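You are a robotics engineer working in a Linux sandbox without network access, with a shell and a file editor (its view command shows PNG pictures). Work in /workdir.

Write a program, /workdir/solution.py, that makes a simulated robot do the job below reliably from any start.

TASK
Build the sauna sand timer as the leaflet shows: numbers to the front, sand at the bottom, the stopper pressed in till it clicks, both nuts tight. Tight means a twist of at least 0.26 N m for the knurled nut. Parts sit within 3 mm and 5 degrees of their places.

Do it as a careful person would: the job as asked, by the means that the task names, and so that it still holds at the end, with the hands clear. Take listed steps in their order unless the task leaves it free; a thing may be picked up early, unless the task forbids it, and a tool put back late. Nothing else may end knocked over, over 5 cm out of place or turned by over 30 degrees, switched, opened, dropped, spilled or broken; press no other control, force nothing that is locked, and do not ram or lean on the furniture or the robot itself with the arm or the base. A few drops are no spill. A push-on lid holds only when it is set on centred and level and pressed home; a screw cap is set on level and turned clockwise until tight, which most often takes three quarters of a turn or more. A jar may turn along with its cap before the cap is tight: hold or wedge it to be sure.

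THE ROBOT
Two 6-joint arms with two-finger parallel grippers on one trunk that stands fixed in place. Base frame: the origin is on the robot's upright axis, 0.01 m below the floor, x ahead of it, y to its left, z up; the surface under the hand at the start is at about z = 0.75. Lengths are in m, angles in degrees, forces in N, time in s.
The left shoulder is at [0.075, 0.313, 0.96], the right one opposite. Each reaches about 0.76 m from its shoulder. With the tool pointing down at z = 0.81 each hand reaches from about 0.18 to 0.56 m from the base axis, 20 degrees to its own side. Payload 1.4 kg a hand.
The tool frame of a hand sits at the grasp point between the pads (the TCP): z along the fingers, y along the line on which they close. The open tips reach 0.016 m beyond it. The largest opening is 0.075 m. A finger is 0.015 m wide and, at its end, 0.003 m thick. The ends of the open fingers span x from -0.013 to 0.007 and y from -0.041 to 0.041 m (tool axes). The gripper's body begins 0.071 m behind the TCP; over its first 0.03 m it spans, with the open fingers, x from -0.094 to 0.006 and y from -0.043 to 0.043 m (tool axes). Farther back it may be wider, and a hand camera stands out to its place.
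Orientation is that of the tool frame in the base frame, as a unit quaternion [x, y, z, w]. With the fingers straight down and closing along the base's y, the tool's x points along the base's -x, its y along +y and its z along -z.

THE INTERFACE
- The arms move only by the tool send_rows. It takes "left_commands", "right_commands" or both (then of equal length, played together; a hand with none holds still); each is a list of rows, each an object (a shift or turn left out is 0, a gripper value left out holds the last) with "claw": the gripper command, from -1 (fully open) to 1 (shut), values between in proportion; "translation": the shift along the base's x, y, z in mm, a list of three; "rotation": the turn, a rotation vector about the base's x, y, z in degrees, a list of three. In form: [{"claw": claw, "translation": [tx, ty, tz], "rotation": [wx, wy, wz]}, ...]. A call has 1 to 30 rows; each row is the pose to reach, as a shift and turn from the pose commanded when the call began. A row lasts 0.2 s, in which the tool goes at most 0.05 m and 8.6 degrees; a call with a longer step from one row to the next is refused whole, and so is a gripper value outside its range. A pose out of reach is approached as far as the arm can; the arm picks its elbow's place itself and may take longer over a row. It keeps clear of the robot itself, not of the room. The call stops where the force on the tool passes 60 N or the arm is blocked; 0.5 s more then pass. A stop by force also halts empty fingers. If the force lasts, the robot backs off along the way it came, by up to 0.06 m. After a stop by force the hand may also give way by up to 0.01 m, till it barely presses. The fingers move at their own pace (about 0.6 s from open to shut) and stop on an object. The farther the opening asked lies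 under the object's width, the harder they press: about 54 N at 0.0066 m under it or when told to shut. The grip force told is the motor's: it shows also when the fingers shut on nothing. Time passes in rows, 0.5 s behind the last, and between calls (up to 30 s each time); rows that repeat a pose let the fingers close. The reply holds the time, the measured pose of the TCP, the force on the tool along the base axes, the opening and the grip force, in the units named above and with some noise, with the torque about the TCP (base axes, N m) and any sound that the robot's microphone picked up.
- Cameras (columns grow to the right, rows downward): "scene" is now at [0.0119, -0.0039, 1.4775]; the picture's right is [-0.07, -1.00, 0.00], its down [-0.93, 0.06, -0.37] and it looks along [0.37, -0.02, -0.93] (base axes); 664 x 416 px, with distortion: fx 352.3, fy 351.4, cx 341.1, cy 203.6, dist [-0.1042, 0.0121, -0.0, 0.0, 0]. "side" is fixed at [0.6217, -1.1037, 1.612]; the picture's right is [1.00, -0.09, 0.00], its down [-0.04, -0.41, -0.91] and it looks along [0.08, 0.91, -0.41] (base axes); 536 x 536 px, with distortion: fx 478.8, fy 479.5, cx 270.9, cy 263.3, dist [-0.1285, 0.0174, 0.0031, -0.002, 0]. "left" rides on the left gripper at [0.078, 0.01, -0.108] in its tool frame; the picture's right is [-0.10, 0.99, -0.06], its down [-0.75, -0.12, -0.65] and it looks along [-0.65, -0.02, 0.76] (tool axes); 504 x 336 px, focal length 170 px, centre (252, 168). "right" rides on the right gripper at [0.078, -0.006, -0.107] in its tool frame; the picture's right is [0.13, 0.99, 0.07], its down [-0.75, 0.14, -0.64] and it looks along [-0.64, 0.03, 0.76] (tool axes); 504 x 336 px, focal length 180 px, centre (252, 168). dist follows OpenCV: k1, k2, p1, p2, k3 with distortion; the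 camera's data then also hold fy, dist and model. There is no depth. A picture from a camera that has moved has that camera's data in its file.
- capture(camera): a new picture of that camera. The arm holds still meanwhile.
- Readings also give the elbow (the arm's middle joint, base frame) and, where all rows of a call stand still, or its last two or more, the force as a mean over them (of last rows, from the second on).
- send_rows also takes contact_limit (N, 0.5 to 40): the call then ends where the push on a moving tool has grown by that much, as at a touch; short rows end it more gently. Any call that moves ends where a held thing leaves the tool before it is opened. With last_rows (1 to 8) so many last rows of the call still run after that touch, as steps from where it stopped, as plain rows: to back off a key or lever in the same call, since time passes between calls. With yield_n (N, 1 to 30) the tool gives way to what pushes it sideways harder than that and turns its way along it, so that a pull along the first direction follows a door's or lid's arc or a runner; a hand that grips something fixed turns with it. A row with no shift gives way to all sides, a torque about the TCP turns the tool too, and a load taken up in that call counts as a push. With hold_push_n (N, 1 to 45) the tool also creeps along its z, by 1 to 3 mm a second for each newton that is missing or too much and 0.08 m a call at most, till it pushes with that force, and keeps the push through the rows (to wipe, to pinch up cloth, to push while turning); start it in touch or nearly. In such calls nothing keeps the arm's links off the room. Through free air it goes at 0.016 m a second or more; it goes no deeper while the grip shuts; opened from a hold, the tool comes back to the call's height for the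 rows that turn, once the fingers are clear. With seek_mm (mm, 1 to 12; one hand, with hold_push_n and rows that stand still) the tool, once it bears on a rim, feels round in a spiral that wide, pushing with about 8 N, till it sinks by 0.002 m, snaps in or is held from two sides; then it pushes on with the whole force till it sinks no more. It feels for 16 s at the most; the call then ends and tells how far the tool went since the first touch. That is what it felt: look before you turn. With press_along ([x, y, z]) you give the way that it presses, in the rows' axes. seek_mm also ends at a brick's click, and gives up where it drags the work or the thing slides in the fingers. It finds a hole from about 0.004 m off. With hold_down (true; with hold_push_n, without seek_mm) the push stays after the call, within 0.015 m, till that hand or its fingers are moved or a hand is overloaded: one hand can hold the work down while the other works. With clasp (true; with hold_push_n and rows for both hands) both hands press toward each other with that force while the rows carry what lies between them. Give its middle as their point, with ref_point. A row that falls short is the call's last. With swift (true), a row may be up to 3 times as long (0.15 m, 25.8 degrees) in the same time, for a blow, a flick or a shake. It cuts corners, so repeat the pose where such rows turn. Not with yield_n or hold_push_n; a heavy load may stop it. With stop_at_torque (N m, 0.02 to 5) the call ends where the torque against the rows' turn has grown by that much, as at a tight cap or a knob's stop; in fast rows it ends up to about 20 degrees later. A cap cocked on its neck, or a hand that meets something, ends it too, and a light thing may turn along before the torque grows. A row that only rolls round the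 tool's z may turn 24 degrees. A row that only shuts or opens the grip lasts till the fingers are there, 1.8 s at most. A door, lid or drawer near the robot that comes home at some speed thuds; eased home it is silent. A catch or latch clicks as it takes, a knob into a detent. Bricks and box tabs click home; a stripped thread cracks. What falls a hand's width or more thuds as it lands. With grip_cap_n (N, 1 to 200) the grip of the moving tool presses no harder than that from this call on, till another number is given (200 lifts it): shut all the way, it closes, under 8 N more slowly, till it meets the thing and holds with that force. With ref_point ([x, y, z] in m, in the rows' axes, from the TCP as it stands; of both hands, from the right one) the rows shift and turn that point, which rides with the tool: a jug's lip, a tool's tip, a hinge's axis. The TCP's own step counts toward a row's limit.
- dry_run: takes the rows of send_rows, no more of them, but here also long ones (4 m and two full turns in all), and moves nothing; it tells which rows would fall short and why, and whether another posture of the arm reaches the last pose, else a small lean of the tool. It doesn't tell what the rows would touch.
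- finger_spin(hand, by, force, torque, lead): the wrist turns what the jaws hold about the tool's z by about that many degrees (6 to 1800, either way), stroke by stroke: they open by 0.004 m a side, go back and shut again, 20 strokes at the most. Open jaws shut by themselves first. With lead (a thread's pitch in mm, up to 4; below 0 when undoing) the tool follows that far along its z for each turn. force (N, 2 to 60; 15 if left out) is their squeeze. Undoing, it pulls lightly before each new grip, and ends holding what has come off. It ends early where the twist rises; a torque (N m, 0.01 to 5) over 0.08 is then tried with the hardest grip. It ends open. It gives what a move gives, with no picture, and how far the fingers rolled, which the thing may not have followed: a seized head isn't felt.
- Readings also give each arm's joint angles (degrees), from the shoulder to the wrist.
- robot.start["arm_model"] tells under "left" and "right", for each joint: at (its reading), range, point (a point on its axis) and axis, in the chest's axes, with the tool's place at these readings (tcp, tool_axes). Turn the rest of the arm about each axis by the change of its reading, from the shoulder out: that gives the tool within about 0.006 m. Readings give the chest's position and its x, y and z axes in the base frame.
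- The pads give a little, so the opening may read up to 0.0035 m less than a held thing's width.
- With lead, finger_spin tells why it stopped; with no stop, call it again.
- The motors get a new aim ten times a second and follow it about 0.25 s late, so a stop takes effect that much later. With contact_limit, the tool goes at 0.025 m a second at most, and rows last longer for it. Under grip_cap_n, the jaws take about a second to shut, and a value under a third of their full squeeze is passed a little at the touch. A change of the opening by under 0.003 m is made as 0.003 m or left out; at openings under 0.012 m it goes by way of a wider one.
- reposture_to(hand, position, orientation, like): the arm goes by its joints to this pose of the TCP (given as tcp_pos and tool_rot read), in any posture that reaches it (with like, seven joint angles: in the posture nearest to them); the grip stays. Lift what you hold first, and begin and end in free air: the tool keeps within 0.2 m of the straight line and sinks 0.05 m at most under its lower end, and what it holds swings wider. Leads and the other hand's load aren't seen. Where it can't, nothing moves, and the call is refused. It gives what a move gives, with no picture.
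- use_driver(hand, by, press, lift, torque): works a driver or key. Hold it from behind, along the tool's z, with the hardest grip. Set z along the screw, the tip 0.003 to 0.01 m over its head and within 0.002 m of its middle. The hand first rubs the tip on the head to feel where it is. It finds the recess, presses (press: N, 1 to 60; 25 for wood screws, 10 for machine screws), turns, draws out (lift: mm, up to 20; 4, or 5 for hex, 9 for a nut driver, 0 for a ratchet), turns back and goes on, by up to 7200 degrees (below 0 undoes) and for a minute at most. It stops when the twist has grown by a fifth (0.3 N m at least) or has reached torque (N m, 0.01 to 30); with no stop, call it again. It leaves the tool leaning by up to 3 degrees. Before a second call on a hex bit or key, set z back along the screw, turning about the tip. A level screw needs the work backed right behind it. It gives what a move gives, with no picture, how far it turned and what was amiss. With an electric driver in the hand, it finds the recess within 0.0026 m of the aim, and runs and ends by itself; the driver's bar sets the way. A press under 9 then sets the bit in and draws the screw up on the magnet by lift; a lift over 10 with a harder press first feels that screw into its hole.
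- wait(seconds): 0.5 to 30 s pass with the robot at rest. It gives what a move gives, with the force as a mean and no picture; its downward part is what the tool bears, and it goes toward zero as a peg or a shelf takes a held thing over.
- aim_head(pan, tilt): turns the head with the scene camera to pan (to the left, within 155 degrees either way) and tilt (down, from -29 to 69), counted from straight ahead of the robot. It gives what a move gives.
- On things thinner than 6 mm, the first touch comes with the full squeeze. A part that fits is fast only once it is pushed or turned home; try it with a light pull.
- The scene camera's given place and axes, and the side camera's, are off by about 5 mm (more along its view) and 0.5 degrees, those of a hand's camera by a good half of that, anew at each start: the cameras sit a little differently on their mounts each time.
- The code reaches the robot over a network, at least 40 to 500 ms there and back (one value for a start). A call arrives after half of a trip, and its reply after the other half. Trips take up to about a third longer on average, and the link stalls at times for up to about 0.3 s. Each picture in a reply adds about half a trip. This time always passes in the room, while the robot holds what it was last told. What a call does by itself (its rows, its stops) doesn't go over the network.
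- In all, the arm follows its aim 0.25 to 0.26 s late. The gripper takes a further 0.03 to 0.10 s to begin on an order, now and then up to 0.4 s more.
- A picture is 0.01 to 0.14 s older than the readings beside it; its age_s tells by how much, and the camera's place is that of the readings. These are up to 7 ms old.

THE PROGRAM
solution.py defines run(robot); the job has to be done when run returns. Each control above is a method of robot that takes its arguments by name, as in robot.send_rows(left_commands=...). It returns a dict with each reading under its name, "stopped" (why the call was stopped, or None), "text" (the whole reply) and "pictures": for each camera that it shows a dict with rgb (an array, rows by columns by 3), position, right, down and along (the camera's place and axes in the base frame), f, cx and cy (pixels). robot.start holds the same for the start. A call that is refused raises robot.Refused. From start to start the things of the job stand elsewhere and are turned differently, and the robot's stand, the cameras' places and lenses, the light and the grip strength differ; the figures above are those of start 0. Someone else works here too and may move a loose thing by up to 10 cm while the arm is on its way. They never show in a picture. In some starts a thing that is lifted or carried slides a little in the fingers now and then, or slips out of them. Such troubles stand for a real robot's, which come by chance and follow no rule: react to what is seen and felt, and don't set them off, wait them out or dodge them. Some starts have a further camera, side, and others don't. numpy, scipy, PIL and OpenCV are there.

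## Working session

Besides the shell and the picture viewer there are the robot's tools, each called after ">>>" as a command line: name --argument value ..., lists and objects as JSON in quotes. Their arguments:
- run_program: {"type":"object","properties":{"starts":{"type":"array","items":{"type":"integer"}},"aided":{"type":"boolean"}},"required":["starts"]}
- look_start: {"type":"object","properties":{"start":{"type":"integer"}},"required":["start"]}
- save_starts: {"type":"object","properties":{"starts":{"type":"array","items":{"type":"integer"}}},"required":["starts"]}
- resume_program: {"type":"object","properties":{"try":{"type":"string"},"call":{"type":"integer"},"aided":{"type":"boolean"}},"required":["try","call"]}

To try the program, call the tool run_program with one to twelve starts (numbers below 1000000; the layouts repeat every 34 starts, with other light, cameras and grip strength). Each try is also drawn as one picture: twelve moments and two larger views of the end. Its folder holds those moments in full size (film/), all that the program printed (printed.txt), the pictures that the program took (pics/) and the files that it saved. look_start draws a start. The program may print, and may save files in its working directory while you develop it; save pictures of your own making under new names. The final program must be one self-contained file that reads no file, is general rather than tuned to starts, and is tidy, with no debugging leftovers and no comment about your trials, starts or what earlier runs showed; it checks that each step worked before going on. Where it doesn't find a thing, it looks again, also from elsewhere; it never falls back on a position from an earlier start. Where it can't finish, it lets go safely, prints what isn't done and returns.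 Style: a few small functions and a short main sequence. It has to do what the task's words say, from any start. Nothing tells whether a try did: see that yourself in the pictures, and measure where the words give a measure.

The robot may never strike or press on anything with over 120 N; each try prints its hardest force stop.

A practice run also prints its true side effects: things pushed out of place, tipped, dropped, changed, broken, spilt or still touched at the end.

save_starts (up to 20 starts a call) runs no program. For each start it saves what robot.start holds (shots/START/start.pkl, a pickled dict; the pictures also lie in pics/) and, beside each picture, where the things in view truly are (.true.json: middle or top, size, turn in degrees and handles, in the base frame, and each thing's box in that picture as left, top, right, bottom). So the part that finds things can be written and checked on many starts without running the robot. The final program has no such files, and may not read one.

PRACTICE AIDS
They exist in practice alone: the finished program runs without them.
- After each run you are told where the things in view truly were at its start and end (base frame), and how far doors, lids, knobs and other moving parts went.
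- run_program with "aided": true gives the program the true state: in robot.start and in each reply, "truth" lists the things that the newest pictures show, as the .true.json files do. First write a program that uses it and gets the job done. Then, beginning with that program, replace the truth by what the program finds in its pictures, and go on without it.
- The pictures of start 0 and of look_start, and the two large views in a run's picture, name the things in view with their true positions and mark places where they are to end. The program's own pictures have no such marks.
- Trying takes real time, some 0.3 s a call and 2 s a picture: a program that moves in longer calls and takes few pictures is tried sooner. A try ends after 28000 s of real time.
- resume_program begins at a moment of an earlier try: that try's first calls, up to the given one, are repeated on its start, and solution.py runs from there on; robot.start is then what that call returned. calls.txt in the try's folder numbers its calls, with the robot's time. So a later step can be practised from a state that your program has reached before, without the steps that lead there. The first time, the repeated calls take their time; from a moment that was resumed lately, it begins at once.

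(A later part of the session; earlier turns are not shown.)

```bash
cd /workdir; cat src/85_finish.py src/87_scale.py src/90_run.py
```

```text
# ---------------------------------------------------------------- pressing and screwing

NUT_TURNS = 7
TIGHT = 0.26
# By how much a nut's twist has to pass that. Each time that the pads slip on it, less will do.
MARGINS = (0.12, 0.06, 0.03, 0.0)


def make_finger(rig, hand):
    """Shuts a hand where there is nothing for it to catch hold of."""
    rig.park(*HANDS)
    rig.shut(hand, 20)


def check_seat(rig, hand, name):
    """Sees how deep a part sits in its place."""
    pictures = rig.look(hand)
    follow_shift(rig.model, pictures, name, doubt(0.5, 2, 0.5, 0))
    if is_gone(rig.model, pictures, name):
        rig.model.hang(name, "board")
        raise Trouble(f"the {name} has left its place")


def check_washer(rig, name):
    """Sees that a washer is still on its rod. A jolt to the light base can throw it off."""
    pictures = rig.look(come_close(rig, name, np.array((1, 0, -1))))
    if not confirm(rig, pictures, name, doubt(0.7, 0.5, 0.5, 0)):
        rig.model.hang(name, "board")
        raise Trouble(f"the {name} has left its rod")


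def press(rig, name):
    """Presses straight down on a part, harder and harder, till it clicks."""
    model = rig.model

    def top():
        return carry(model.where(name), 2 * KIT[name].middle * model.size)

    hand, T = steepest_pose(model, top())
    make_finger(rig, hand)
    rig.travel(hand, lifted(T, 0.02))
    check_seat(rig, hand, name)
    rig.settle(hand, FINGERTIP, pose(top() + 0.003 * UP, T[:3, :3]), 1.5 * MM)
    joints, leaning = joint_angles(hand, rig.aim[hand])[0], rig.leaning(hand, model.joints[hand], FINGERTIP)
    for force in range(4, 57, 4):
        rig.drive(hand, [joints + leaning * f for f in (force - 3, force - 2, force - 1, force, force)])
        drift = (model.where(hand) @ FINGERTIP)[:3, 3] - top()
        say(' press', force, rig.force(hand), drift / MM)
        if rig.heard_click or np.linalg.norm(drift[:2]) > 0.008:
            break
    rig.drive(hand, [joints + leaning * f for f in range(force + 2, -1, -3)])
    rig.slide(hand, lifted(T, 0.025), 0.005)
    model.loosen(name, doubt(0.3, 1.5, 0.5, 0))
    model.loosen("base", NUDGED)
    if not rig.heard_click:
        raise Trouble(f"the {name} did not click")


def run_down(rig, hand, name, stroke, limit):
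    """Turns the gripped nut through one stroke. Gives the twist at its end, or None if the nut got stiff."""
    model = rig.model
    foot = pose(model.where(name)[:3, 3])
    offset = pose((inverse(foot @ stroke[0]) @ model.where(hand))[:3, 3] * (1, 0, 1))
    poses = [foot @ T @ offset for T in (stroke[0], between(stroke[0], stroke[1], 0.35), *stroke[1:])]
    for half in (poses[:len(poses) // 2 + 1], poses[len(poses) // 2:]):
        try:
            rig.guide(hand, half, STEADYING, stop_at_torque=limit)
        except Trouble:
            return None
        say(' turned', rig.twist(hand, name), rig.force(hand), (model.where(hand) - half[-1])[:3, 3] / MM)
        if rig.twist(hand, name) > limit:
            return None
    return rig.twist(hand, name)


def wind_up(rig, hand, name, friction):
    """Turns the gripped nut on in small steps till it is well tight. Gives the twist that it bore."""
    model, twists, borne = rig.model, [0.0], 0.0
    start, foot = model.where(hand), model.where(name)[:3, 3]
    for count in range(1, 10):
        rig.guide(hand, [swung(start, foot, count * 5 * DEG)], STEADYING)
        twists.append(rig.twist(hand, name) - friction)
        say(' wind', twists[-1], rig.force(hand), (inverse(model.where(hand)) @ model.where(name))[:3, 3] / MM)
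        borne = max(borne, np.mean(twists[-2:]))
        rolled_off = abs(model.where(name, hand)[0, 3] - carry(inverse(start), foot)[0]) > 0.005
        if borne > TIGHT + MARGINS[0] or rolled_off or count >= 4 and borne < 0.07:
            break
    return borne


def tighten(rig, name):
    """Runs a nut down its rod stroke by stroke, and turns it tight."""
    model, (hand, stroke) = rig.model, longest_stroke(rig.model, name)
    frictions, stiff, windings, per_turn = [0.05], False, [], 360 / STROKE_STEP / (len(stroke) - 1)
    say('stroke', hand, len(stroke) * 8, np.arcsin(-stroke[0][2, 2]) / DEG)

    def foot(height=0.0):
        return pose(model.where(name)[:3, 3] + height * UP)

    rig.park(OTHER[hand])
    rig.open(hand, NUT_OPENING)
    rig.travel(hand, foot(0.025) @ stroke[0])
    for count in range(int(2 * NUT_TURNS * per_turn)):
        if count % 3 == 0 or stiff:
            check_seat(rig, hand, name)
            say(' nut', model.values[name][:3, 3] / MM / model.size)
        rig.settle(hand, PINCH, foot() @ stroke[0] @ PINCH, np.array([1.3, 1.3, 2]) * MM)
        rig.shut(hand, 200 if stiff else 40)
        if stiff:
            margin = np.take(MARGINS, sum(borne > TIGHT / 2 for borne in windings), mode="clip")
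            windings.append(wind_up(rig, hand, name, np.median(frictions)))
            tight, stiff = windings[-1] > TIGHT + margin, windings[-1] > TIGHT / 2
            say('wound', count, tight, windings[-1], np.median(frictions), model.values[name][2, 3] / MM / model.size)
        else:
            twist = run_down(rig, hand, name, stroke, 0.18 + 0.03 * min(len(windings), 4))
            tight, stiff = False, twist is None or count > (NUT_TURNS + 1.5) * per_turn
            frictions += [] if stiff else [twist]
        rig.open(hand, NUT_OPENING)
        if tight:
            rig.rise(hand, 0.03)
            return
        reached = np.argmin([np.linalg.norm(turn_between(T, model.where(hand))) for T in stroke])
        rig.follow(hand, [foot(0.007) @ T for T in stroke[reached::-1]])
        model.loosen(name, doubt(0, 0.7, 0, 0))
        model.loosen("base", NUDGED)
    raise Trouble(f"{name} did not get tight")


# ---------------------------------------------------------------- keeping the scale upright

def lean_of_scale(rig, hand):
    """Looks how far the scale's middle lies behind its place. Its slot is wide enough for it to lean either way."""
    model, pictures, trials = rig.model, rig.look(hand, unsure=["scale"]), []
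    place = inverse(model.where("base")) @ place_of(model, "scale")
    for lean in np.linspace(-6, 6, 7) * DEG:
        trial = model.copy()
        trial.put("scale", place @ turn(0, lean), doubt(0.4, 0.3, 1.5, 0.5) * (1, 1, 1, 1, 0.1, 1), "base")
        trial.fit(pictures, ["scale"])
        trials.append((edge_lengths(trial, pictures, "scale")[0], trial))
    say('leans', *[f'{t.values["scale"][1, 2] / DEG:.1f}:{s:.0f}' for s, t in trials])
    model.adopt(max(trials, key=score_of)[1])
    say('lean', carry(inverse(place) @ model.values["scale"], KIT["scale"].middle)[1] / MM, sighting(model, pictures, "scale"))
    if not is_seen(model, pictures, "scale"):
        raise Trouble("the scale can't be seen in its slot")
    return carry(inverse(place) @ model.values["scale"], KIT["scale"].middle)[1]


def prod_scale(rig, way):
    """Pushes the scale from behind (1) or from the front (-1), bit by bit, till it stands."""
    model, (hand, touch) = rig.model, prodding_pose(rig.model, way)

    def goal(distance):
        return place_of(model, "scale") @ pose((0, way * distance, 0)) @ touch

    make_finger(rig, hand)
    rig.travel(hand, goal(STAND_OFF))
    rig.look(hand, unsure=["scale"])
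    for distance in np.array([15, 9, 6, *np.arange(4, -4.1, -1)]) * MM:
        rig.nudge(hand, 0.8 * (goal(distance) - model.where(hand))[:3, 3])
        say(' prod', distance / MM, (inverse(place_of(model, "scale")) @ model.where(hand) - touch)[:3, 3] / MM, rig.force(hand))
        if distance < 5 * MM and way * lean_of_scale(rig, hand) < 0.9 * MM:
            break
    rig.slide(hand, pose((goal(STAND_OFF) - goal(0))[:3, 3]) @ rig.command(hand), 0.004)


def rock_back(rig):
    """Tips the built timer back a little, since no finger gets in front of the scale any more."""
    model, base = rig.model, rig.model.where("base")
    hand, T = steepest_pose(model, carry(base, np.array((0, -45, 118)) * MM * model.size))
    room, along = Room(model, hand, ignore=HANDS), base[:3, :3] @ unit(np.array([0, 1, 0.38]))
    touch = min((pose(base[:3, 1] * reach * MM) @ T for reach in range(25)), key=lambda at: abs(room.gap(at, 0)))
    make_finger(rig, hand)
    rig.travel(hand, lifted(T, 0.012))
    rig.look(hand)
    rig.settle(hand, FINGERTIP, T @ FINGERTIP, 2 * MM)
    start = rig.command(hand)
    for _ in range(10):
        left = 0.009 - (model.where(hand) - touch)[:3, 3] @ along
        say(' rock', left / MM, rig.force(hand))
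        if left < 0.7 * MM:
            break
        rig.slide(hand, pose(along * np.clip(0.6 * left, 1.5 * MM, 0.01)) @ rig.command(hand), 2 * MM)
    rig.slide(hand, start, 2 * MM)
    model.loosen("base", NUDGED)


def straighten(rig, name):
    """Looks at the scale from the side, and stands it up if it leans."""
    model = rig.model
    for upright in np.linspace(1.7, 2.4, 8) * MM:
        lean = lean_of_scale(rig, come_close(rig, name, model.where("base")[:3, 0]))
        if abs(lean) < upright:
            return
        if lean < 0 and model.parents["crossbar"] == "base":
            rock_back(rig)
        else:
            prod_scale(rig, np.sign(lean))
    raise Trouble(f"the {name} keeps leaning")


def check_scale(rig, name):
    """Sees that the numbers face the front. A lean doesn't hold up the work, since it is seen to again at the end."""
    read_scale(rig)
    if np.diag(rig.model.values[name]).min() < 0:
        rig.model.hang(name, "board")
        raise Trouble(f"the {name} is the wrong way round")
    with contextlib.suppress(Trouble):
        straighten(rig, name)


# ---------------------------------------------------------------- the job

# The parts in the leaflet's order, and what is done to each once it is in its place.
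STEPS = [("scale", check_scale), ("glass", None), ("spindle 1", None), ("spindle 2", None),
         ("crossbar", None), ("stopper", press), ("washer 1", None), ("washer 2", None), ("nut 1", None),
         ("washer 2", check_washer), ("nut 1", tighten), ("washer 2", check_washer), ("nut 2", tighten),
         ("scale", straighten)]
TRIES = 8


def back_off(rig):
    """Brings both hands up out of the work, opens those that hold no part, and notes a part that was lost."""
    model = rig.model
    if "board" in model.values:
        model.loosen("board", doubt(2, 0, 0, 0.3))
    for hand in set(HANDS) - rig.parked:
        load = rig.load(hand)
        model.mishaps[hand].append(model.where(hand))
        with contextlib.suppress(Trouble):
            if not load and model.opening[hand] > EMPTY:
                rig.open(hand, model.opening[hand] + min(PLAYS))
            rig.rise(hand, 0.03)
        if load and model.opening[hand] < EMPTY:
            model.put(load[0], pose(on_mat(model, load[0])), resting_doubt(load[0]), "board")


def fit(rig, name, finish):
    """Mounts a part and finishes it off, and tries again after a mishap."""
    rig.after_mishap = False
    for _ in range(TRIES):
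        try:
            mount(rig, name)
            return finish and finish(rig, name)
        except Trouble as trouble:
            print(f"{name.capitalize()}: {trouble}.")
            back_off(rig)
            rig.after_mishap = True
    raise Trouble(f"too much went wrong with the {name}")


def leave(rig):
    """Puts back what is still held, and takes the hands away."""
    back_off(rig)
    for hand in HANDS:
        with contextlib.suppress(Trouble):
            if rig.load(hand):
                set_down(rig, rig.load(hand)[0], landing=0.03)
        with contextlib.suppress(Trouble):
            rig.park(hand)


def run(robot):
    rig, todo = Rig(robot), list(STEPS)
    try:
        survey(rig)
        while todo:
            fit(rig, *todo[0])
            todo.pop(0)
        rig.park(*HANDS)
        print("The sand timer is built.")
    except Trouble as trouble:
        print(f"Stopped: {trouble}. Not done:", ", ".join(dict(todo)))
        leave(rig)
```

```bash
cd /workdir; cat src/65_rig.py src/75_plan.py
```

```text
# ---------------------------------------------------------------- moving and looking

EMPTY = 0.0015
TOUCH, RESTING = 2.0, 3.2
STIFFNESS = np.array([80, 78, 80, 14, 10, 10])
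FRICTION = np.array([0.22, 0.7, 0.62, 0.7, 0.45, 0.4]) * DEG
SWERVE = np.array([-0.7, -0.3, 0, 0, -1.5, -1.5]) * DEG
# Row by row: the share of a hop's height and of its swerve that is left.
HOP = ((1, 1), (1, 1), (1, 0.55), (0.95, 0.22), (0.7, 0.05), (0.47, 0), (0.3, 0), (0.16, 0), (0.06, 0), (0, 0), (0, 0))
HOP_HEIGHT = 0.012
PARKED = {hand: tool_pose((0.3, 0.53 * SIDE[hand], 1.0), 30 * SIDE[hand] * DEG, 70 * DEG) for hand in HANDS}


def line(A, B, step):
    """Poses from A to B, without A, a step or four degrees apart."""
    length = max(np.linalg.norm((B - A)[:3, 3]) / step, np.linalg.norm(turn_between(A, B)) / (4 * DEG))
    return [between(A, B, share) for share in np.linspace(0, 1, int(length) + 2)[1:]]


class Rig:
    """The robot together with the model. All poses are true ones, not the readings."""

    def __init__(self, robot):
        self.robot, self.model, self.told = robot, Model(), {}
        self.parked, self.trim = set(), dict.fromkeys(HANDS, 0)
        self.grasp = self.taken_from = None
        self.took_firmly = self.holds_firmly = self.heard_click = self.after_mishap = False
        self.take_in(robot.start)
        self.aim = dict(self.told)

    def take_in(self, reply):
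        self.reply = reply
        self.heard_click |= bool(re.search("heard:.*(snap|click)", reply["text"]))
        for hand in HANDS:
            axes = Rotation.from_quat(reply[hand + "_tool_rot"]).as_matrix()
            self.told[hand] = pose(reply[hand + "_tcp_pos"], axes)
            self.model.read(hand, self.told[hand], reply[hand + "_gripper_width"])

    def call(self, control, **arguments):
        try:
            self.take_in(control(**arguments))
        except self.robot.Refused as refusal:
            raise Trouble(f"a move was refused: {refusal}") from refusal

    def force(self, hand):
        return np.array(self.reply[hand + "_ft_force"])

    def twist(self, hand, name):
        """The torque with which a part resists being turned clockwise."""
        lever = (self.model.where(hand) - self.model.where(name))[:3, 3]
        return self.reply[hand + "_ft_torque"][2] + np.cross(lever, self.force(hand))[2]

    def leaning(self, hand, joints, tip):
        """How far each joint has to be told to go on for a point of the hand to press straight down with 1 N."""
        T, points, axes = arm_frames(hand, joints + self.model.joint_errors(hand))
        return -np.cross(axes, (T @ tip)[:3, 3] - points) @ self.model.root_error(hand)[2, :3] / STIFFNESS

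    def load(self, hand):
        """The part in a hand and its pose there, if any."""
        return next(((n, self.model.values[n]) for n in KIT if self.model.parents.get(n) == hand), None)

    def picture(self, camera):
        picture = Picture(camera, self.robot.capture(camera=camera)["pictures"][camera])
        if camera in HANDS and camera + " lens" not in self.model.values:
            self.model.put(camera + " lens", inverse(self.told[camera]) @ picture.told_pose,
                           doubt(2.5, 3.5, 0.35, 0.35), camera)
        return picture

    def look(self, *cameras, unsure=()):
        self.take_in(self.robot.wait(seconds=0.5))
        pictures = [self.picture(camera) for camera in cameras]
        for picture in pictures:
            align(self.model, picture, unsure)
        return pictures

    def send(self, hand, aims, claw=None, **options):
        """Sends poses as rows, with more rows between those that lie too far apart, and then works the fingers."""
        poses = []
        for A, B in zip([self.aim[hand]] + aims, aims):
            count = int(max(np.linalg.norm((B - A)[:3, 3]) / 0.048, np.linalg.norm(turn_between(A, B)) / (8.2 * DEG)))
            poses += [between(A, B, share) for share in np.linspace(0, 1, count + 2)[1:]]
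        poses = [pose(T[:3, 3].round(4), T[:3, :3]) for T in poses]
        for first in range(0, len(poses), 20):
            chunk, start = poses[first:first + 20], self.aim[hand]
            rows = [{"translation": ((T - start)[:3, 3] / MM).tolist(),
                     "rotation": (turn_between(start, T) / DEG).tolist()} for T in chunk]
            if claw is not None:
                rows.append({**rows[-1], "claw": claw})
            self.call(self.robot.send_rows, **{hand + "_commands": rows}, **options)
            self.aim[hand] = chunk[-1]
            if self.reply["stopped"]:
                self.aim[hand] = self.told[hand]
                raise Trouble(self.reply["stopped"])
            if "out of reach" in self.reply["text"]:
                self.stay(hand)
                raise Trouble(f"the {hand} hand fell short")

    def stay(self, hand):
        """Tells a hand to be where it is, so that rows count from a known pose again."""
        self.aim[hand] = self.told[hand]
        self.call(self.robot.reposture_to, hand=hand, position=self.reply[hand + "_tcp_pos"],
                  orientation=self.reply[hand + "_tool_rot"], like=self.reply[hand + "_joint angles"])

    def drive(self, hand, path, **options):
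        self.parked.discard(hand)
        self.send(hand, [arm_frames(hand, joints)[0] for joints in path], **options)

    def reaches(self, hand, T, margin=1.5):
        """Whether a pose leaves the arm so many millimetres of its length and so many degrees in each joint."""
        joints, spare = self.model.joints_for(hand, T)
        return spare > margin * MM and np.minimum(joints - JOINT_LOW, JOINT_HIGH - joints).min() > margin * DEG

    def follow(self, hand, poses, **options):
        if not all(self.reaches(hand, T) for T in poses):
            raise Trouble(f"the {hand} hand can't reach there")
        self.drive(hand, [self.model.joints_for(hand, T)[0] for T in poses], **options)

    def guide(self, hand, poses, push, **options):
        """Leads the hand through poses in spite of its friction, while it presses straight down by some newtons."""
        path = np.array([self.model.joints_for(hand, T)[0] for T in poses])
        path += FRICTION * np.tanh(np.diff(path, axis=0, prepend=path[:1]) / (0.2 * DEG))
        self.follow(hand, [self.model.hand_at(hand, q + push * self.leaning(hand, q, PINCH)) for q in path], **options)

    def command(self, hand):
        """Where the hand would be if it had no friction and touched nothing."""
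        return self.model.hand_at(hand, joint_angles(hand, self.aim[hand])[0])

    def slide(self, hand, T, step=0.01):
        self.follow(hand, line(self.command(hand), T, step))

    def rise(self, hand, height):
        """Goes straight up by so much, or as far as the arm reaches. Gives how far short of that it was held."""
        start = self.model.where(hand)
        way = (lifted(start, height * share) for share in eased(3 + int(height / 0.006)))
        way = [start, *itertools.takewhile(lambda T: self.reaches(hand, T, 2.5), way)]
        self.guide(hand, way, -0.5)
        return (way[-1] - self.model.where(hand))[2, 3]

    def nudge(self, hand, shift):
        start, shares = self.command(hand), np.linspace(0, 1, 2 + int(np.sqrt(np.linalg.norm(shift) / (0.7 * MM))))
        self.follow(hand, [pose(shift * np.sin(share * np.pi / 2)) @ start for share in shares[1:]])

    def hop(self, hand, T):
        """Comes down on a pose with each joint from a set side, so that friction stops it by a known amount short."""
        model = self.model
        model.backlash[hand] = np.sign(SWERVE) * BACKLASH
        low, high = (model.joints_for(hand, lifted(T, height))[0] for height in (0, HOP_HEIGHT))
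        friction = np.sign(high - low + SWERVE) * FRICTION
        end = low - friction + self.trim[hand]
        path = [end + height * (high - low) + swerve * (SWERVE + 2.3 * friction) for height, swerve in HOP]
        if model.where(hand)[2, 3] < T[2, 3] + HOP_HEIGHT / 2:
            path.insert(0, model.joints[hand] + (high - low) / 2 + friction)
        self.follow(hand, [model.hand_at(hand, joints) for joints in path])
        model.backlash[hand] = np.sign(SWERVE) * BACKLASH

    def settle(self, hand, tip, goal, within, landing=0.0):
        """Brings a frame that rides with the hand to a pose, and learns how far off the joints stop.

        It also does if the hand comes to rest on something, up to `landing` above that pose.
        """
        model, T, short = self.model, goal @ inverse(tip), 0.0
        for leeway in np.linspace(1, 2.2, 7):
            self.hop(hand, lifted(T, short))
            miss, push = (model.where(hand) @ tip - goal)[:3, 3], self.force(hand)[2]
            short = np.clip(miss[2], short, landing) if push > RESTING else short
            error = model.joints_for(hand, lifted(T, short))[0] - model.joints[hand]
            self.trim[hand] = self.trim[hand] + error * (0.6 if np.any(self.trim[hand]) else 0.9)
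            say('   settle', miss / MM, short / MM, push, self.trim[hand] / DEG)
            if np.all(np.abs(miss - short * UP) < within * leeway):
                return
            if np.abs(self.trim[hand]).max() > 3 * DEG or push > 2 * RESTING and miss[2] - short > 3 * MM:
                break
        raise Trouble(f"the {hand} hand is held back")

    def travel(self, hand, T):
        path = Room(self.model, hand).way_to(T, self.load(hand))
        if not path:
            raise Trouble(f"the {hand} hand has no clear way")
        self.trim[hand] = 0
        self.drive(hand, path)

    def park(self, *hands):
        for hand in hands:
            if hand not in self.parked:
                self.travel(hand, PARKED[hand])
                self.parked.add(hand)

    def open(self, hand, opening):
        if abs(opening - self.model.opening[hand]) > 3 * MM:
            self.send(hand, [self.told[hand]], claw=max(-1.0, 1 - 2 * opening / FULL_OPENING))

    def shut(self, hand, squeeze):
        self.send(hand, [self.told[hand]], claw=1.0, grip_cap_n=squeeze)


# ---------------------------------------------------------------- choosing grips and views

# place: the part's foot (mm) in the frame of what bears it; rim: the height at which it meets its hole or rod;
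# slack: how far above its place it is let go; squeeze: N; play: how far off it may be and still go in.
Part = namedtuple("Part", "place rim slack squeeze play bearer", defaults=[0.8, "base"])
PARTS = {
    "scale": Part((*SLOT, 8), BASE_TOP, 0, 35, 0.55),
    "glass": Part((*SEAT, 8), BASE_TOP, 0, 20, 0.55),
    "spindle 1": Part((*RODS[1], 20), ROD_TOP, 1, 25),
    "spindle 2": Part((*RODS[0], 20), ROD_TOP, 1, 25),
    "crossbar": Part((*SEAT, 120), ROD_TOP, 0.5, 40),
    "stopper": Part((*SEAT, 127), 134, 2, 25),
    "washer 1": Part((*RODS[0], 134), ROD_TOP, 5.5, 20),
    "washer 2": Part((*RODS[1], 134), ROD_TOP, 5.5, 20),
    "nut 1": Part((*RODS[0], 138.3), ROD_TOP, 8, 25),
    "nut 2": Part((*RODS[1], 138.3), ROD_TOP, 8, 25),
}
# The spindle that the scale leans on when it has to be gripped anew, and its place meanwhile.
PROP, ON_PEG = "spindle 1", Part((*SPINDLE_PEGS[1], 0), PEG_TOP, 1, 25, bearer="mat")

# How a part can be pinched: where (mm ahead, aside and up, as the hand comes), its width there, how the hand
# may be pitched (the middle one is the best) and is turned and canted (degrees), and whether it bears a push.
Hold = namedtuple("Hold", "point width pitches yaw cant firm", defaults=(0, 0, True))
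ANY, STEEP = range(10, 91, 8), range(42, 91, 6)
HOLDS = {
    "scale": [Hold((0, 0, 97), 50, ANY, yaw) for yaw in (90, 270)]
             + [Hold((-8, 0, 90), 5, ANY, yaw) for yaw in (0, 180)],
    "glass": [Hold((0, 0, z), 26, ANY) for z in (100, 108, 88)],
    "spindle": [Hold((0, 0, z), 21, ANY) for z in (84, 50)],
    "crossbar": [Hold((x, 0, 11.3), 44, STEEP) for x in (0, -25, 25)]
                + [Hold((x, -1.2 * side, 10.8), 46, STEEP, 0, 18 * side) for x in (0, -50) for side in (1, -1)]
                + [Hold((-2, -17.8 * side, 8.3), 16, (82, 90, 98), 0, 38 * side, False) for side in (1, -1)],
    "stopper": [Hold((0, 0, 18.5), 34, STEEP)],
    "washer": [Hold((0, 0, z), 24, STEEP) for z in (7, 10)],
    "nut": [Hold((0, 0, 12), 26, STEEP)],
}
# For a part that lies on its side: how far above its middle and where along it (mm), its width, and the hand's turns.
LYING_HOLDS = {"scale": (7.5, (53, 90), 50, (90, 270)), "glass": (4, (25,), 26, (0,)), "spindle": (4, (50,), 21, (0,)),
               "stopper": (4, (13,), 34, (0,)), "nut": (4, (7,), 26, (0,))}
FIRST_TURN = 45 * DEG
NUT_OPENING = 0.046
STROKE_STEP = 8
FREE_MAT = [(x, y, 0) for x, y in zip(np.linspace(-0.15, 0.15, 7), itertools.cycle((-0.06, -0.09)))]
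STAND_OFF = 0.025
SWEEP = 0.006
# A canted hand meets the mat so much sooner than the crossbar in it.
CANT_DROP = 0.007

# A hand's pose in the part's frame, how well it does (from 0 to 1), and whether it bears a push.
Grip = namedtuple("Grip", "score hand width pose firm")
GOOD_ENOUGH = 0.25


def place_of(model, name, height=0.0):
    part = model.parts[name]
    return model.where(part.bearer) @ pose(np.array(part.place) * MM * model.size + height * UP)


def rim_height(model, name):
    """How far above its place the part meets its hole or rod."""
    return (model.parts[name].rim - model.parts[name].place[2]) * MM * model.size


def is_in_place(model, name):
    T = inverse(place_of(model, name)) @ model.where(name)
    return (np.linalg.norm(T[:2, 3]) < 4 * MM and abs(T[2, 3]) < (5 + PARTS[name].slack) * MM
            and T[2, 2] > 0.9 and (name != "scale" or T[1, 1] > 0.9))


def way_in(model, name):
    """Where the part is let go, and where it is held for a first look before it goes in."""
    offset = (0, -0.015, 0.03) if PARTS[name].rim == BASE_TOP else (0, 0, 0.02)
    return [place_of(model, name, PARTS[name].slack * MM) @ turn(2, -FIRST_TURN * (kind(name) == "nut")),
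            place_of(model, name, rim_height(model, name)) @ pose(offset)]


def way_down(at, short=0.0):
    return [lifted(at, short), lifted(at, 0.05)]


def spins_of(name):
    """The turns about its foot that leave a part as good as before."""
    return [turn(2, yaw * DEG) for yaw in range(0, 360, {"scale": 360, "crossbar": 180}.get(name, 15))]


def easiest(room, grips, way, width):
    """The score of the grip that best reaches both ends of a way, and that grip."""
    model, hand, (low, high) = room.model, room.hand, way

    def comfort(grip):
        first = ease(model, hand, low @ grip)
        if first < 0:
            return first
        lean = abs(model.joints_for(hand, low @ grip)[0][4] - np.pi / 2)
        return min(first, ease(model, hand, high @ grip)) * (1 - 0.1 * lean) * trust(model, hand, low @ grip)

    best = (0.0, None)
    for bound, grip in sorted(((comfort(grip), grip) for grip in grips), key=score_of, reverse=True):
        if bound <= best[0]:
            break
        if room.gap(low @ grip, width + SWEEP) > 0.3 * MM:
            gap = min(room.best_opening(lifted(low, height) @ grip, width)[0] for height in (0.007, 0.02))
            best = max(best, (bound * min(1, gap / 0.007), grip), key=score_of)
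    return best


def is_lying(model, name):
    return model.where(name)[2, 2] < 0.7 and kind(name) in LYING_HOLDS


def holds_of(model, name):
    if not is_lying(model, name):
        return HOLDS[kind(name)]
    above, alongs, width, yaws = LYING_HOLDS[kind(name)]
    return HOLDS[kind(name)] + [Hold((x, 0, z), width, range(pitch - 40, pitch + 41, 10), yaw, 0, False)
                                for z in alongs for yaw in yaws for x, pitch in ((-above, 0), (above, 180))]


def grips_at(model, name, way):
    """For either hand and each hold, the best grip on the part if it stood at the low end of a way."""
    holds, model, grips = holds_of(model, name), model.copy(), []
    model.put(name, way[0], np.zeros(6))
    for room in (Room(model, hand, ignore=HANDS) for hand in HANDS):
        for order, hold in enumerate(holds):
            point, width = np.array(hold.point) * MM * model.size, hold.width * MM * model.size
            for pitch in hold.pitches:
                T = turn(2, hold.yaw * DEG) @ pose(point) @ turn(0, hold.cant * DEG) @ turn(1, (90 + pitch) * DEG)
                score, T = easiest(room, [spin @ T @ inverse(PINCH) for spin in spins_of(name)], way, width)
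                liking = 1 - 0.03 * order - 0.3 * abs(pitch - np.mean(hold.pitches)) / np.ptp(hold.pitches)
                grips.append(Grip(score * liking, room.hand, width, T, hold.firm))
    return grips


def placing_grips(model, name):
    return [grip._replace(score=grip.score * grip.firm) for grip in grips_at(model, name, way_in(model, name))]


def best_of_both(taking, leaving):
    """The grip that does best both for taking a part and for leaving it."""
    scores = np.minimum([grip.score for grip in taking], [grip.score for grip in leaving])
    return taking[scores.argmax()]._replace(score=scores.max())


def direct_grip(model, name):
    return best_of_both(grips_at(model, name, way_down(model.where(name))), placing_grips(model, name))


def is_pegged(model):
    return np.linalg.norm(model.where(PROP, "board")[:3, 3] / model.size / MM - ON_PEG.place) < 4


def resting_spots(model, name):
    """Free spots where the part can be left for a while.

    The scale topples unless it leans on a spindle, and a spindle that is not on its peg bears only a light lean.
    """
    board, spots = model.where("board"), []
    if name == "scale":
        posts, foot, lean = ([PROP], 0.033, 9.5) if is_pegged(model) else (["spindle 1", "spindle 2"], 0.025, 5.5)
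        spots += [(post, model.where(post) @ turn(2, yaw * DEG) @ pose((0, foot * side * model.size, 0.4 * MM))
                   @ turn(0, lean * side * DEG)) for post in posts if model.where(post)[2, 2] > 0.99
                  for yaw in range(0, 360, 15 * len(posts)) for side in (1, -1)]
    else:
        spots += [(None, board @ pose(at) @ turn(2, yaw * DEG))
                  for at in FREE_MAT for yaw in range(0, 360 // len(spins_of(name)), 30)]
    if name == "crossbar":
        on_rails = board @ pose(np.append(np.mean(RAILS, 0), 8) * MM * model.size)
        spots += [("board", on_rails @ turn(2, yaw * DEG)) for yaw in range(-40, 41, 10)]
    if is_lying(model, name):
        spots += [(None, board @ pose(at) @ turn(2, yaw * DEG) @ on_its_side(name) @ turn(2, face * DEG))
                  for at in FREE_MAT for yaw in (-120, -90, 90, 120) for face in (0, 180)[:1 + (name == "scale")]]
    rooms = {prop: Room(model, "left", ignore=(*HANDS, name, prop)) for prop in dict(spots)}
    return [at for prop, at in spots if rooms[prop].tree.query(carry(at, KIT[name].cloud))[0].min() > 0.008]


def stopovers(model, name):
    """For each resting spot: how well the part gets on from there, its pose, and the grips that can leave it there."""
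    spots, last = resting_spots(model, name), placing_grips(model, name)
    taking = [grips_at(model, name, way_down(at)) for at in spots]
    leaving = [grips_at(model, name, way_down(at, CANT_DROP)) for at in spots] if name == "crossbar" else taking
    direct = [best_of_both(grips, last).score for grips in taking]
    return [(max(score, *(0.3 * min(s, best_of_both(grips, g).score) for s, g in zip(direct, leaving))), at, left)
            for score, at, grips, left in zip(direct, spots, taking, leaving)]


def choose_grip(model, name):
    """A grip that takes the part to its place, or else to a spot where it can be gripped anew."""
    options = [direct_grip(model, name)]
    if options[0].score < GOOD_ENOUGH:
        first = grips_at(model, name, way_down(model.where(name)))
        for onward, _, grips in stopovers(model, name):
            grip = best_of_both(first, grips)
            options.append(grip._replace(score=0.35 * min(grip.score, onward)))
    grip = max(options, key=score_of)
    if grip.score <= 0:
        raise Trouble(f"no hand can take the {name} to its place")
    say('grip', name, grip.hand, grip.score, options[0].score, grip.width / MM, np.arcsin(-grip.pose[2, 2]) / DEG)
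    return grip


def best_spin(model, name, way):
    """How well the held part can be left at the low end of a way, and how it is best turned for that."""
    hand, held = model.parents[name], model.values[name]
    score, grip = easiest(Room(model, hand, ignore=HANDS), [spin @ inverse(held) for spin in spins_of(name)],
                          [lifted(way[0], 0.002), way[1]], model.opening[hand])
    return score, grip @ held if score else None


def choose_stopover(model, name, last_resort):
    """Where the held part is best left, so that another grip can take it on."""
    options = [(0.0, last_resort)]
    for onward, at, _ in stopovers(model, name):
        score, spin = best_spin(model, name, way_down(at, CANT_DROP * (name == "crossbar")))
        if score:
            options.append((min(score, onward) + 0.05 * (score + onward), at @ spin))
    return max(options, key=score_of)[1]


def steepest_pose(model, point):
    """The hand whose shut fingers can point down on a point most steeply, and its pose."""
    rooms, spot = [Room(model, hand, ignore=HANDS) for hand in HANDS], pose(point)
    for pitch in range(74, 10, -4):
        poses = [tool_pose((0, 0, 0), yaw * DEG, pitch * DEG) @ inverse(FINGERTIP) for yaw in range(-90, 91, 5)]
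        score, T, hand = max(((*easiest(room, poses, [lifted(spot, 0.004), lifted(spot, 0.02)], 0), room.hand)
                              for room in rooms), key=score_of)
        if score > 0.5:
            return hand, spot @ T
    raise Trouble("no hand reaches there")


def prodding_pose(model, way):
    """A hand, and the pose from the scale's place in which its shut fingers touch the back (1) or the front (-1)."""
    place, options = place_of(model, "scale"), []
    for hand, side in SIDE.items():
        room = Room(model, hand, ignore=(*HANDS, "scale"))
        for height, yaw, pitch in itertools.product((55, 75, 90), range(18, 103, 6), (0, 15, 30, 45)):
            T = tool_pose(np.array((-19 * side, 0, height)) * MM * model.size, (90 - yaw * side) * DEG, pitch * DEG)
            T = T @ turn(2, -side * np.pi / 2 if way > 0 else 0) @ pose((0, 0, -0.014))
            x, y, z = carry(T, FINGER_CLOUD).T / model.size
            T = pose((0, way * (2.5 * MM - min(way * y[(np.abs(x) < 0.026) & (z < 0.106)])) * model.size, 0)) @ T
            touch, ready = place @ T, place @ pose((0, way * STAND_OFF, 0)) @ T
            score = min(ease(model, hand, touch), ease(model, hand, ready))
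            if score > 0:
                score = min(score, 0.2 + room.gap(touch, 0) / 0.008, room.gap(ready, 0) / 0.015)
                options.append((score * trust(model, hand, touch), hand, T))
    score, hand, T = max(options, key=score_of, default=(0, None, None))
    if score <= 0:
        raise Trouble("no finger reaches the scale")
    say('prod', score, hand, T[:3, 2], T[:3, 3] / MM)
    return hand, T


def view_pose(model, hand, name, targets, along, works=()):
    """A pose from which the hand's camera sees points at a part along a line, clear of the other hand's work."""
    room, model, worker = Room(model, hand), model.copy(), OTHER[hand]
    fixtures = [other for other in KIT if other not in PARTS or model.parents[other] != "board"]
    for T in works:
        room.add_hand(T, model.opening[worker] + max(PLAYS))
        model.joints[worker] = model.joints_for(worker, T)[0]
    focus, lens, views = np.mean(targets, 0), model.values[hand + " lens"][:3, 3], []
    distances = [d for d in (0.14, 0.17, 0.21, 0.27, 0.35) if d > 2.2 * np.linalg.norm(targets - focus, axis=1).max()]
    for yaw, slope, distance, aside, above in itertools.product(
            range(-100, 101, 15), (12, 32, 52), distances, (-33, 0, 33), (5, 22)):
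        sight = tool_pose(focus, yaw * DEG, slope * DEG)[:3, 2]
        eye = focus - distance * sight
        T = tool_pose(eye, (yaw + aside) * DEG, (slope + 40 - above) * DEG) @ pose(-lens)
        views.append((abs(unit(along) @ sight) / distance, eye, T))
    best = (0.0, None)
    for bound, eye, T in sorted(views, key=score_of, reverse=True):
        if bound <= best[0]:
            break
        if ease(model, hand, T) > 0.2 and room.gap(T, model.opening[hand]) > 0.025:
            model.joints[hand] = model.joints_for(hand, T)[0]
            in_sight = np.mean(~model.hidden(eye, targets, ignore=[name, *fixtures]))
            score = bound * in_sight ** 2 * trust(model, hand, T)
            if score > best[0] and room.way_to(T):
                best = (score, T)
    return best


def longest_stroke(model, name):
    """The hand that can turn a nut farthest in one go, and its poses from the nut's foot, clockwise."""
    place, strokes = pose(place_of(model, name)[:3, 3]), []
    for hand, pitch in itertools.product(HANDS, range(82, 10, -8)):
        room = Room(model, hand, ignore=(*HANDS, name))
        poses = [tool_pose(UP * 0.0115, yaw * DEG, pitch * DEG) @ inverse(PINCH)
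                 for yaw in range(180, -181, -STROKE_STEP)]
        for free, run in itertools.groupby(poses, key=lambda T: ease(model, hand, lifted(place, 0.02) @ T) > 0.3
                                           and room.gap(place @ T, NUT_OPENING) > 0.003):
            run = list(run)
            strokes.append((free * (len(run) - 1) * np.sqrt(pitch) * trust(model, hand, place @ run[0]), hand, run))
    score, hand, stroke = max(strokes, key=score_of)
    if not score:
        raise Trouble(f"no hand can turn {name}")
    return hand, stroke
```

```bash
cd /workdir; ls runs/064_start212; grep -n "Nut 2\|nut 2" runs/064_start212/log.txt | head -40; cat dev/brief.sh; cat dev/tr.py; cat dev/show.py
```

```text
calls.txt
film
film.png
log.pkl
log.txt
pics
printed.txt
solution.py
20:[4] > locate nut 2
21:[4] < locate nut 2 True
454:[529] > mount nut 2 24.5 min
455:[533] > take nut 2
456:[533] grip nut 2 right 0.99 0.99 24.68 66.0
457:[537] > confirm nut 2
458:[537] sight nut 2 0.83 0.83 19.1 19.09
459:[537] < confirm nut 2 True
461:[540] > confirm nut 2
462:[540] sight nut 2 0.82 0.84 19.42 19.88
463:[540] < confirm nut 2 True
468:[546] sight nut 2 0.63 0.63 13.34 13.62
469:[546] sight nut 2 0.63 0.69 13.34 15.0
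471:[546] > insert nut 2
475:[553] sight nut 2 0.57 0.59 19.36 19.75
476:[553] sight nut 2 0.57 0.58 19.36 20.23
485:[562] sight nut 2 0.56 0.59 19.5 20.6
486:[562] sight nut 2 0.56 0.6 19.5 20.71
494:[574] > confirm nut 2
495:[574] sight nut 2 0.21 0.64 8.94 27.82
496:[574] SHIFTED nut 2 (-5.4 -2.3 8.8) (-0.3 -3.0 -0.0)
497:[574] < confirm nut 2 True
499:[574] ! insert nut 2 the nut 2 is not in its place
500:[574] ! mount nut 2 the nut 2 is not in its place
502:[578] > mount nut 2 26.6 min
503:[583] > search_for nut 2
504:[593] > locate nut 2
505:[593]   trial nut 2 0.06 0.2 (0.1 -0.0) True (33.6 39.0 140.5) (-0.5 -0.8 0.0)
506:[593]   trial nut 2 0.06 0.2 (0.1 0.1) True (44.7 41.4 140.1) (-0.1 -1.0 -0.0)
507:[593]   trial nut 2 0.06 0.13 (0.1 0.1) True (48.1 35.4 140.3) (0.4 -0.9 0.0)
508:[593]   trial nut 2 0.06 0.2 (0.1 0.1) True (46.5 33.5 140.0) (0.3 -1.0 -0.0)
509:[593]   trial nut 2 0.06 0.18 (0.1 0.1) True (46.7 33.8 140.1) (0.2 -1.0 -0.0)
510:[593]   trial nut 2 0.06 0.25 (0.1 0.1) True (45.1 31.5 140.1) (-0.1 -1.0 -0.0)
511:[593]   trial nut 2 0 0.55 (0.1 0.2) True (46.0 27.3 153.5) (-0.0 -0.0 1.0)
512:[593]   trial nut 2 0 0.49 (0.1 0.2) True (46.4 26.5 151.2) (-0.2 -1.0 0.1)
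513:[593]   trial nut 2 0 0.56 (0.1 0.2) True (46.0 27.3 153.6) (-0.0 -0.0 1.0)
514:[593]   trial nut 2 0 0.56 (0.1 0.2) True (46.0 27.3 153.6) (-0.0 -0.0 1.0)
515:[593]   trial nut 2 0 0.52 (0.1 0.2) True (46.9 24.2 152.0) (0.0 -1.0 0.2)
516:[593]   trial nut 2 0 0.49 (0.1 0.2) True (46.5 24.8 151.8) (0.0 -1.0 0.1)
517:[593]   trial nut 2 0 0.57 (0.1 0.2) True (45.3 27.6 153.0) (-0.0 -0.0 1.0)
for s in "$@"; do d=$(ls -d /workdir/runs/*_start$s | tail -1); echo == $d; python3 - $d/log.txt <<'P'
import sys,re
out=[];taps=0
for l in open(sys.argv[1]):
    l=l.rstrip(); b=l.split('] ',1)[-1].strip()
    if re.match(r'> (mount|tighten|straighten|press)',b): out.append('\n'+l.replace('> ','').replace(' min','m'))
    elif b.startswith('grip'): w=b.split(); out.append(f'{w[-5][0]}{w[-4]}/{float(w[-1]):.0f}')
    elif b.startswith('tap'): out.append('t')
    elif b.startswith('turned') and '(' not in b.split()[1]: out.append('.')
    elif b.startswith('SHIFTED'): out.append('SH'+re.search(r'\(.*?\)',b)[0])
    elif b.startswith('placed'): out.append(b.split(' base')[0][7:])
    elif b.startswith('TRUE'): out.append('TRUE'+b.split()[-1])
    elif b.startswith('lean '): out.append('L'+b.split()[1])
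    elif b.startswith('press '): out.append(b.split()[1])
    elif re.match(r'!|TEXT|STUCK|missing|wound|stroke|Traceback|\w*Error|> (rock|prod|search|set_down)|cpu|marks|view 0',b): out.append(l[:110])
print(' '.join(out).replace('t t','tt').replace('t t','tt').replace('. .','..').replace('. .','..'))
P
done
# tr.py RUN first last thing hand
from lib import *
r,a,b,n,h=sys.argv[1:6]
for e in load(r):
    if e[0]=='call' and int(a)<=e[1]<=int(b):
        t=[x for x in e[4].get('truth') or [] if n in x['name']]
        if e[2]=='capture': print(e[1],e[3]['camera'],*[(x['centre'],x['yaw'],x['tilt'],x['foot_top_z']) for x in t])
        elif h!='-': print(e[1],e[2],*[e[4][h+k] for k in ('_gripper_width','_ft_force','_tcp_pos')])
# show.py RUN first last [thing[:z_mm] zoom] [raw]  -> pics/b.png
from lib import *
a=[x for x in sys.argv[1:] if x not in('raw','both')]; L=load(a[0]); ims=[];lab=[]
for c,pic,s,tr in views(L):
    if (str(c) in a[1].split(",") if "," in a[1] else int(a[1])<=c<=int(a[2])):
        m=model_of(s); p=pic()
        for names in ([['mat'],m.things()] if 'both' in sys.argv else [['mat']] if 'raw' in sys.argv else [m.things()]):
            if len(a)>3:
                n,*z=a[3].split(':'); at=np.array([float(x) for x in (['0','0']+z)[-3:]])*MM if z else KIT[n].middle
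                ims.append(draw(m,p,names,float(a[4]),(carry(m.where(n),at*m.size),(360,360))))
            else: ims.append(cv2.resize(draw(m,p,names,1.4),(705,470)))
            lab.append(f'{c} {p.camera}')
mont(ims,4 if len(a)>3 else 2,'/workdir/pics/b.png',lab)
```

```bash
cd /workdir; sed -n 454,502p runs/064_start212/log.txt | cut -c1-170; echo ...; sed -n 518,600p runs/064_start212/log.txt | grep -v trial | cut -c1-170
```

```text
[529] > mount nut 2 24.5 min
[533] > take nut 2
[533] grip nut 2 right 0.99 0.99 24.68 66.0
[537] > confirm nut 2
[537] sight nut 2 0.83 0.83 19.1 19.09
[537] < confirm nut 2 True
[538]    settle (-2.8 -0.3 -2.2) 0.0 -0.3 (-0.1 -0.2 -0.4 0.3 -0.0 0.1)
[540] > confirm nut 2
[540] sight nut 2 0.82 0.84 19.42 19.88
[540] < confirm nut 2 True
[542]    settle (0.2 -0.2 0.6) 0.0 0.6 (0.1 -0.1 -0.3 0.1 0.1 0.1)
[543] width 24.68 23.5 22.5
[544] lifted (-1.6 -0.1 39.4) (-0.0 0.2 0.0) (0.8 0.1 -0.7)
[546] held (-0.5 0.1 0.2) (-0.0 -0.2 0.0) at (226.1 -125.6 -91.4)
[546] sight nut 2 0.63 0.63 13.34 13.62
[546] sight nut 2 0.63 0.69 13.34 15.0
[546] spin 0.99
[546] > insert nut 2
[547] view 1.71
[550]    settle (-1.0 -0.1 -2.3) 0.0 0.4 (-0.1 -0.2 -0.1 -0.0 0.0 0.1)
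[553] held (-0.7 -0.1 0.8) (-0.1 -0.2 0.1) at (-0.2 -0.3 14.0)
[553] sight nut 2 0.57 0.59 19.36 19.75
[553] sight nut 2 0.57 0.58 19.36 20.23
[554]    settle (0.4 -0.3 -4.5) 0.0 0.7 (-0.0 -0.3 -0.6 0.5 -0.0 0.1)
[555]    settle (1.8 0.5 4.7) 0.0 3.9 (0.1 -0.2 -0.0 0.1 0.2 0.1)
[556]    settle (1.3 0.2 4.6) 0.0 5.8 (0.1 0.1 0.0 0.2 0.3 0.1)
[557]    settle (1.0 0.5 4.5) 0.0 4.7 (0.1 0.0 0.7 -0.3 0.2 0.0)
[558]    settle (1.9 0.5 4.5) 0.0 6.0 (0.2 0.4 0.5 0.0 0.2 0.0)
[559]    settle (0.2 0.7 4.0) 0.0 7.3 (0.1 0.6 0.8 -0.2 0.2 0.1)
[561] TRUE scale [0.482, 0.031, 0.819] 6
[562] held (-1.2 -0.6 1.2) (0.0 -0.4 0.0) at (1.0 0.8 15.3)
[562] sight nut 2 0.56 0.59 19.5 20.6
[562] sight nut 2 0.56 0.6 19.5 20.71
[563] tap (0.0 0.0 0.0) (3.5 5.0 8.0) (0.9 -1.6 0.2) (0.5 0.5 9.1)
[564] turned (-4.5 5.6 15.3) (-0.9 0.5 3.5)
[565] pull 3 (1.0 -0.2 0.7) (0.5 1.0 -2.2)
[566] pull 4 (1.0 -0.2 0.8) (-0.7 -0.2 -3.6)
[567] pull 5 (1.1 -0.1 0.9) (-1.3 -0.6 -2.4)
[568] pull 6 (1.0 -0.2 1.4) (-0.9 0.4 -4.0)
[573] TRUE scale [0.49, 0.03, 0.819] 7
[574] > confirm nut 2
[574] sight nut 2 0.21 0.64 8.94 27.82
[574] SHIFTED nut 2 (-5.4 -2.3 8.8) (-0.3 -3.0 -0.0)
[574] < confirm nut 2 True
[574] placed True (50.5 -6.1 153.5) (-3.2 -0.1) base (-1.3 33.5 -0.0)
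[574] ! insert nut 2 the nut 2 is not in its place
[574] ! mount nut 2 the nut 2 is not in its place
[574] > back_off
[578] > mount nut 2 26.6 min
...
[593] < locate nut 2 True
[593] > take nut 2
[593] grip nut 2 left 0.94 0.94 24.7 60.0
[598] > confirm nut 2
[598] sight nut 2 0.68 0.7 15.15 15.54
[598] < confirm nut 2 True
[599]    settle (0.1 -0.1 -0.4) 0.0 0.6 (0.0 -0.1 0.1 -0.0 -0.0 -0.0)
[601] > confirm nut 2
[601] sight nut 2 0.63 0.64 14.7 15.0
[601] < confirm nut 2 True
[602]    settle (-0.0 -0.5 0.7) 0.0 0.5 (0.0 0.1 -0.2 0.3 0.1 -0.1)
[603] width 24.7 23.5 22.0
[605] lifted (-20.1 11.4 51.3) (3.6 5.8 -0.3) (-2.9 1.9 -5.5)
[607] TRUE scale [0.47, 0.039, 0.868] 8
[607] STRAYED 0.54 0.55 (1.4 0.1 -1.6)
[607] STRAYED 0.54 0.5 (14.8 -6.7 -3.5)
[607] held (-0.6 -0.6 -0.2) (0.0 -1.1 0.1) at (-17.0 -24.0 65.4)
[607] sight nut 2 0.35 0.42 7.27 8.61
[607] sight nut 2 0.35 0.68 7.27 14.4
[607] SHIFTED nut 2 (-16.3 0.4 -1.9) (0.3 10.3 0.1)
[607] spin 0.99
[607] > insert nut 2
[608] view 1.87
[611]    settle (9.3 4.9 9.4) 0.0 6.1 (0.4 0.3 0.6 0.3 -1.9 0.4)
[612]    settle (4.7 1.4 8.7) 0.0 4.8 (0.4 0.6 0.9 0.4 -2.6 0.7)
[613]    settle (3.0 0.0 7.4) 0.0 5.5 (0.5 1.0 0.9 0.6 -2.9 0.8)
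[614]    settle (1.9 -0.4 7.2) 0.0 4.7 (0.5 1.2 1.4 0.3 -3.0 0.7)
[616] TRUE scale [0.459, 0.035, 0.823] 3
[617] STRAYED 0.48 0.5 (-0.5 1.2 0.8)
[617] STRAYED 0.48 0.5 (-1.5 1.0 0.0)
[617] held (-1.2 0.1 -0.4) (-0.0 0.0 -0.0) at (-1.2 2.6 27.6)
[617] sight nut 2 0.15 0.35 4.8 8.45
[617] sight nut 2 0.15 0.38 4.8 8.9
[617] ! insert nut 2 the nut 2 has turned in the fingers
[617] ! mount nut 2 the nut 2 has turned in the fingers
[617] > back_off
[620] > mount nut 2 28.8 min
[620] spin 0.97
[620] > set_down nut 2
[620] spot (46.4 27.7 144.6) -1.73 (-0.1 -0.0 1.0)
[625] TRUE scale [0.455, 0.038, 0.826] 8
[626] STRAYED 0.42 0.42 (7.7 -0.1 3.3)
[626] STRAYED 0.42 0.4 (3.1 15.7 3.3)
[626] held (-1.2 0.0 -1.0) (0.0 -0.2 -0.1) at (-6.4 -9.5 35.5)
[626] sight nut 2 0.63 0.62 13.21 13.08
[626] sight nut 2 0.63 0.61 13.21 12.77
[627]    settle (2.7 -4.2 5.7) 0.0 1.6 (-0.2 0.1 0.3 0.8 -0.2 0.4)
[628]    settle (1.2 -3.4 4.4) 0.0 2.2 (-0.3 0.3 0.4 1.1 -0.0 0.2)
[630] TRUE scale [0.458, 0.037, 0.822] 9
[631] STRAYED 0.45 0.45 (5.5 9.2 4.3)
[631] STRAYED 0.45 0.39 (-7.4 18.9 7.9)
[631] held (-1.9 0.2 -1.8) (0.1 -0.6 -0.1) at (-3.0 1.1 30.6)
[631] sight nut 2 0.56 0.59 10.97 10.17
[631] sight nut 2 0.56 0.55 10.97 10.06
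[632]    settle (6.3 -3.2 15.5) 7.0 4.0 (-0.2 0.6 0.1 2.5 -0.2 -0.1)
[633]    settle (0.8 -2.8 15.2) 7.0 5.6 (-0.3 1.0 0.5 2.4 -0.1 -0.2)
[634]    settle (0.9 -2.5 14.7) 7.0 5.4 (-0.2 1.3 0.8 2.2 0.2 -0.2)
[635]    settle (2.5 -2.6 14.3) 7.0 5.5 (-0.3 1.6 1.0 2.5 0.1 -0.5)
[636]    settle (3.3 -2.7 14.0) 7.0 6.2 (-0.2 1.9 1.1 3.0 0.1 -0.6)
[637]    settle (2.8 -2.9 13.8) 7.0 7.5 (-0.3 2.1 1.3 3.4 0.0 -0.7)
[637] ! set_down nut 2 the left hand is held back
[637] ! mount nut 2 the left hand is held back
[637] > back_off
[638] > mount nut 2 30.6 min
[638] spin 0.85
[638] > insert nut 2
[639] view 2.82
[642]    settle (-1.0 -2.4 10.7) 0.0 5.0 (0.1 1.0 0.3 -0.4 0.8 -0.8)
[643]    settle (3.3 -4.6 9.8) 0.0 3.9 (0.0 1.4 0.5 0.2 0.8 -1.2)
[644]    settle (3.5 -4.2 9.2) 0.0 5.3 (0.0 1.6 0.9 0.4 1.0 -1.1)
[645]    settle (6.6 -5.2 8.7) 0.0 6.5 (0.0 1.9 0.9 1.7 1.0 -1.1)
[645] ! insert nut 2 the left hand is held back
[645] ! mount nut 2 the left hand is held back
[645] > back_off
[648] > mount nut 2 32.0 min
[648] spin 0.82
[648] > insert nut 2
[651] view 2.52
[653]    settle (5.7 -7.2 12.1) 0.0 4.7 (0.2 0.5 0.6 1.3 0.8 -1.1)
[654]    settle (3.9 -6.0 11.5) 0.0 5.5 (0.1 0.8 1.0 1.8 1.0 -1.3)
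[655]    settle (4.5 -6.1 10.8) 0.0 6.1 (0.1 1.1 1.3 2.6 1.2 -1.4)
[656]    settle (4.5 -4.3 10.5) 0.0 7.6 (0.1 1.5 1.6 3.0 1.4 -1.4)
[656] ! insert nut 2 the left hand is held back
```

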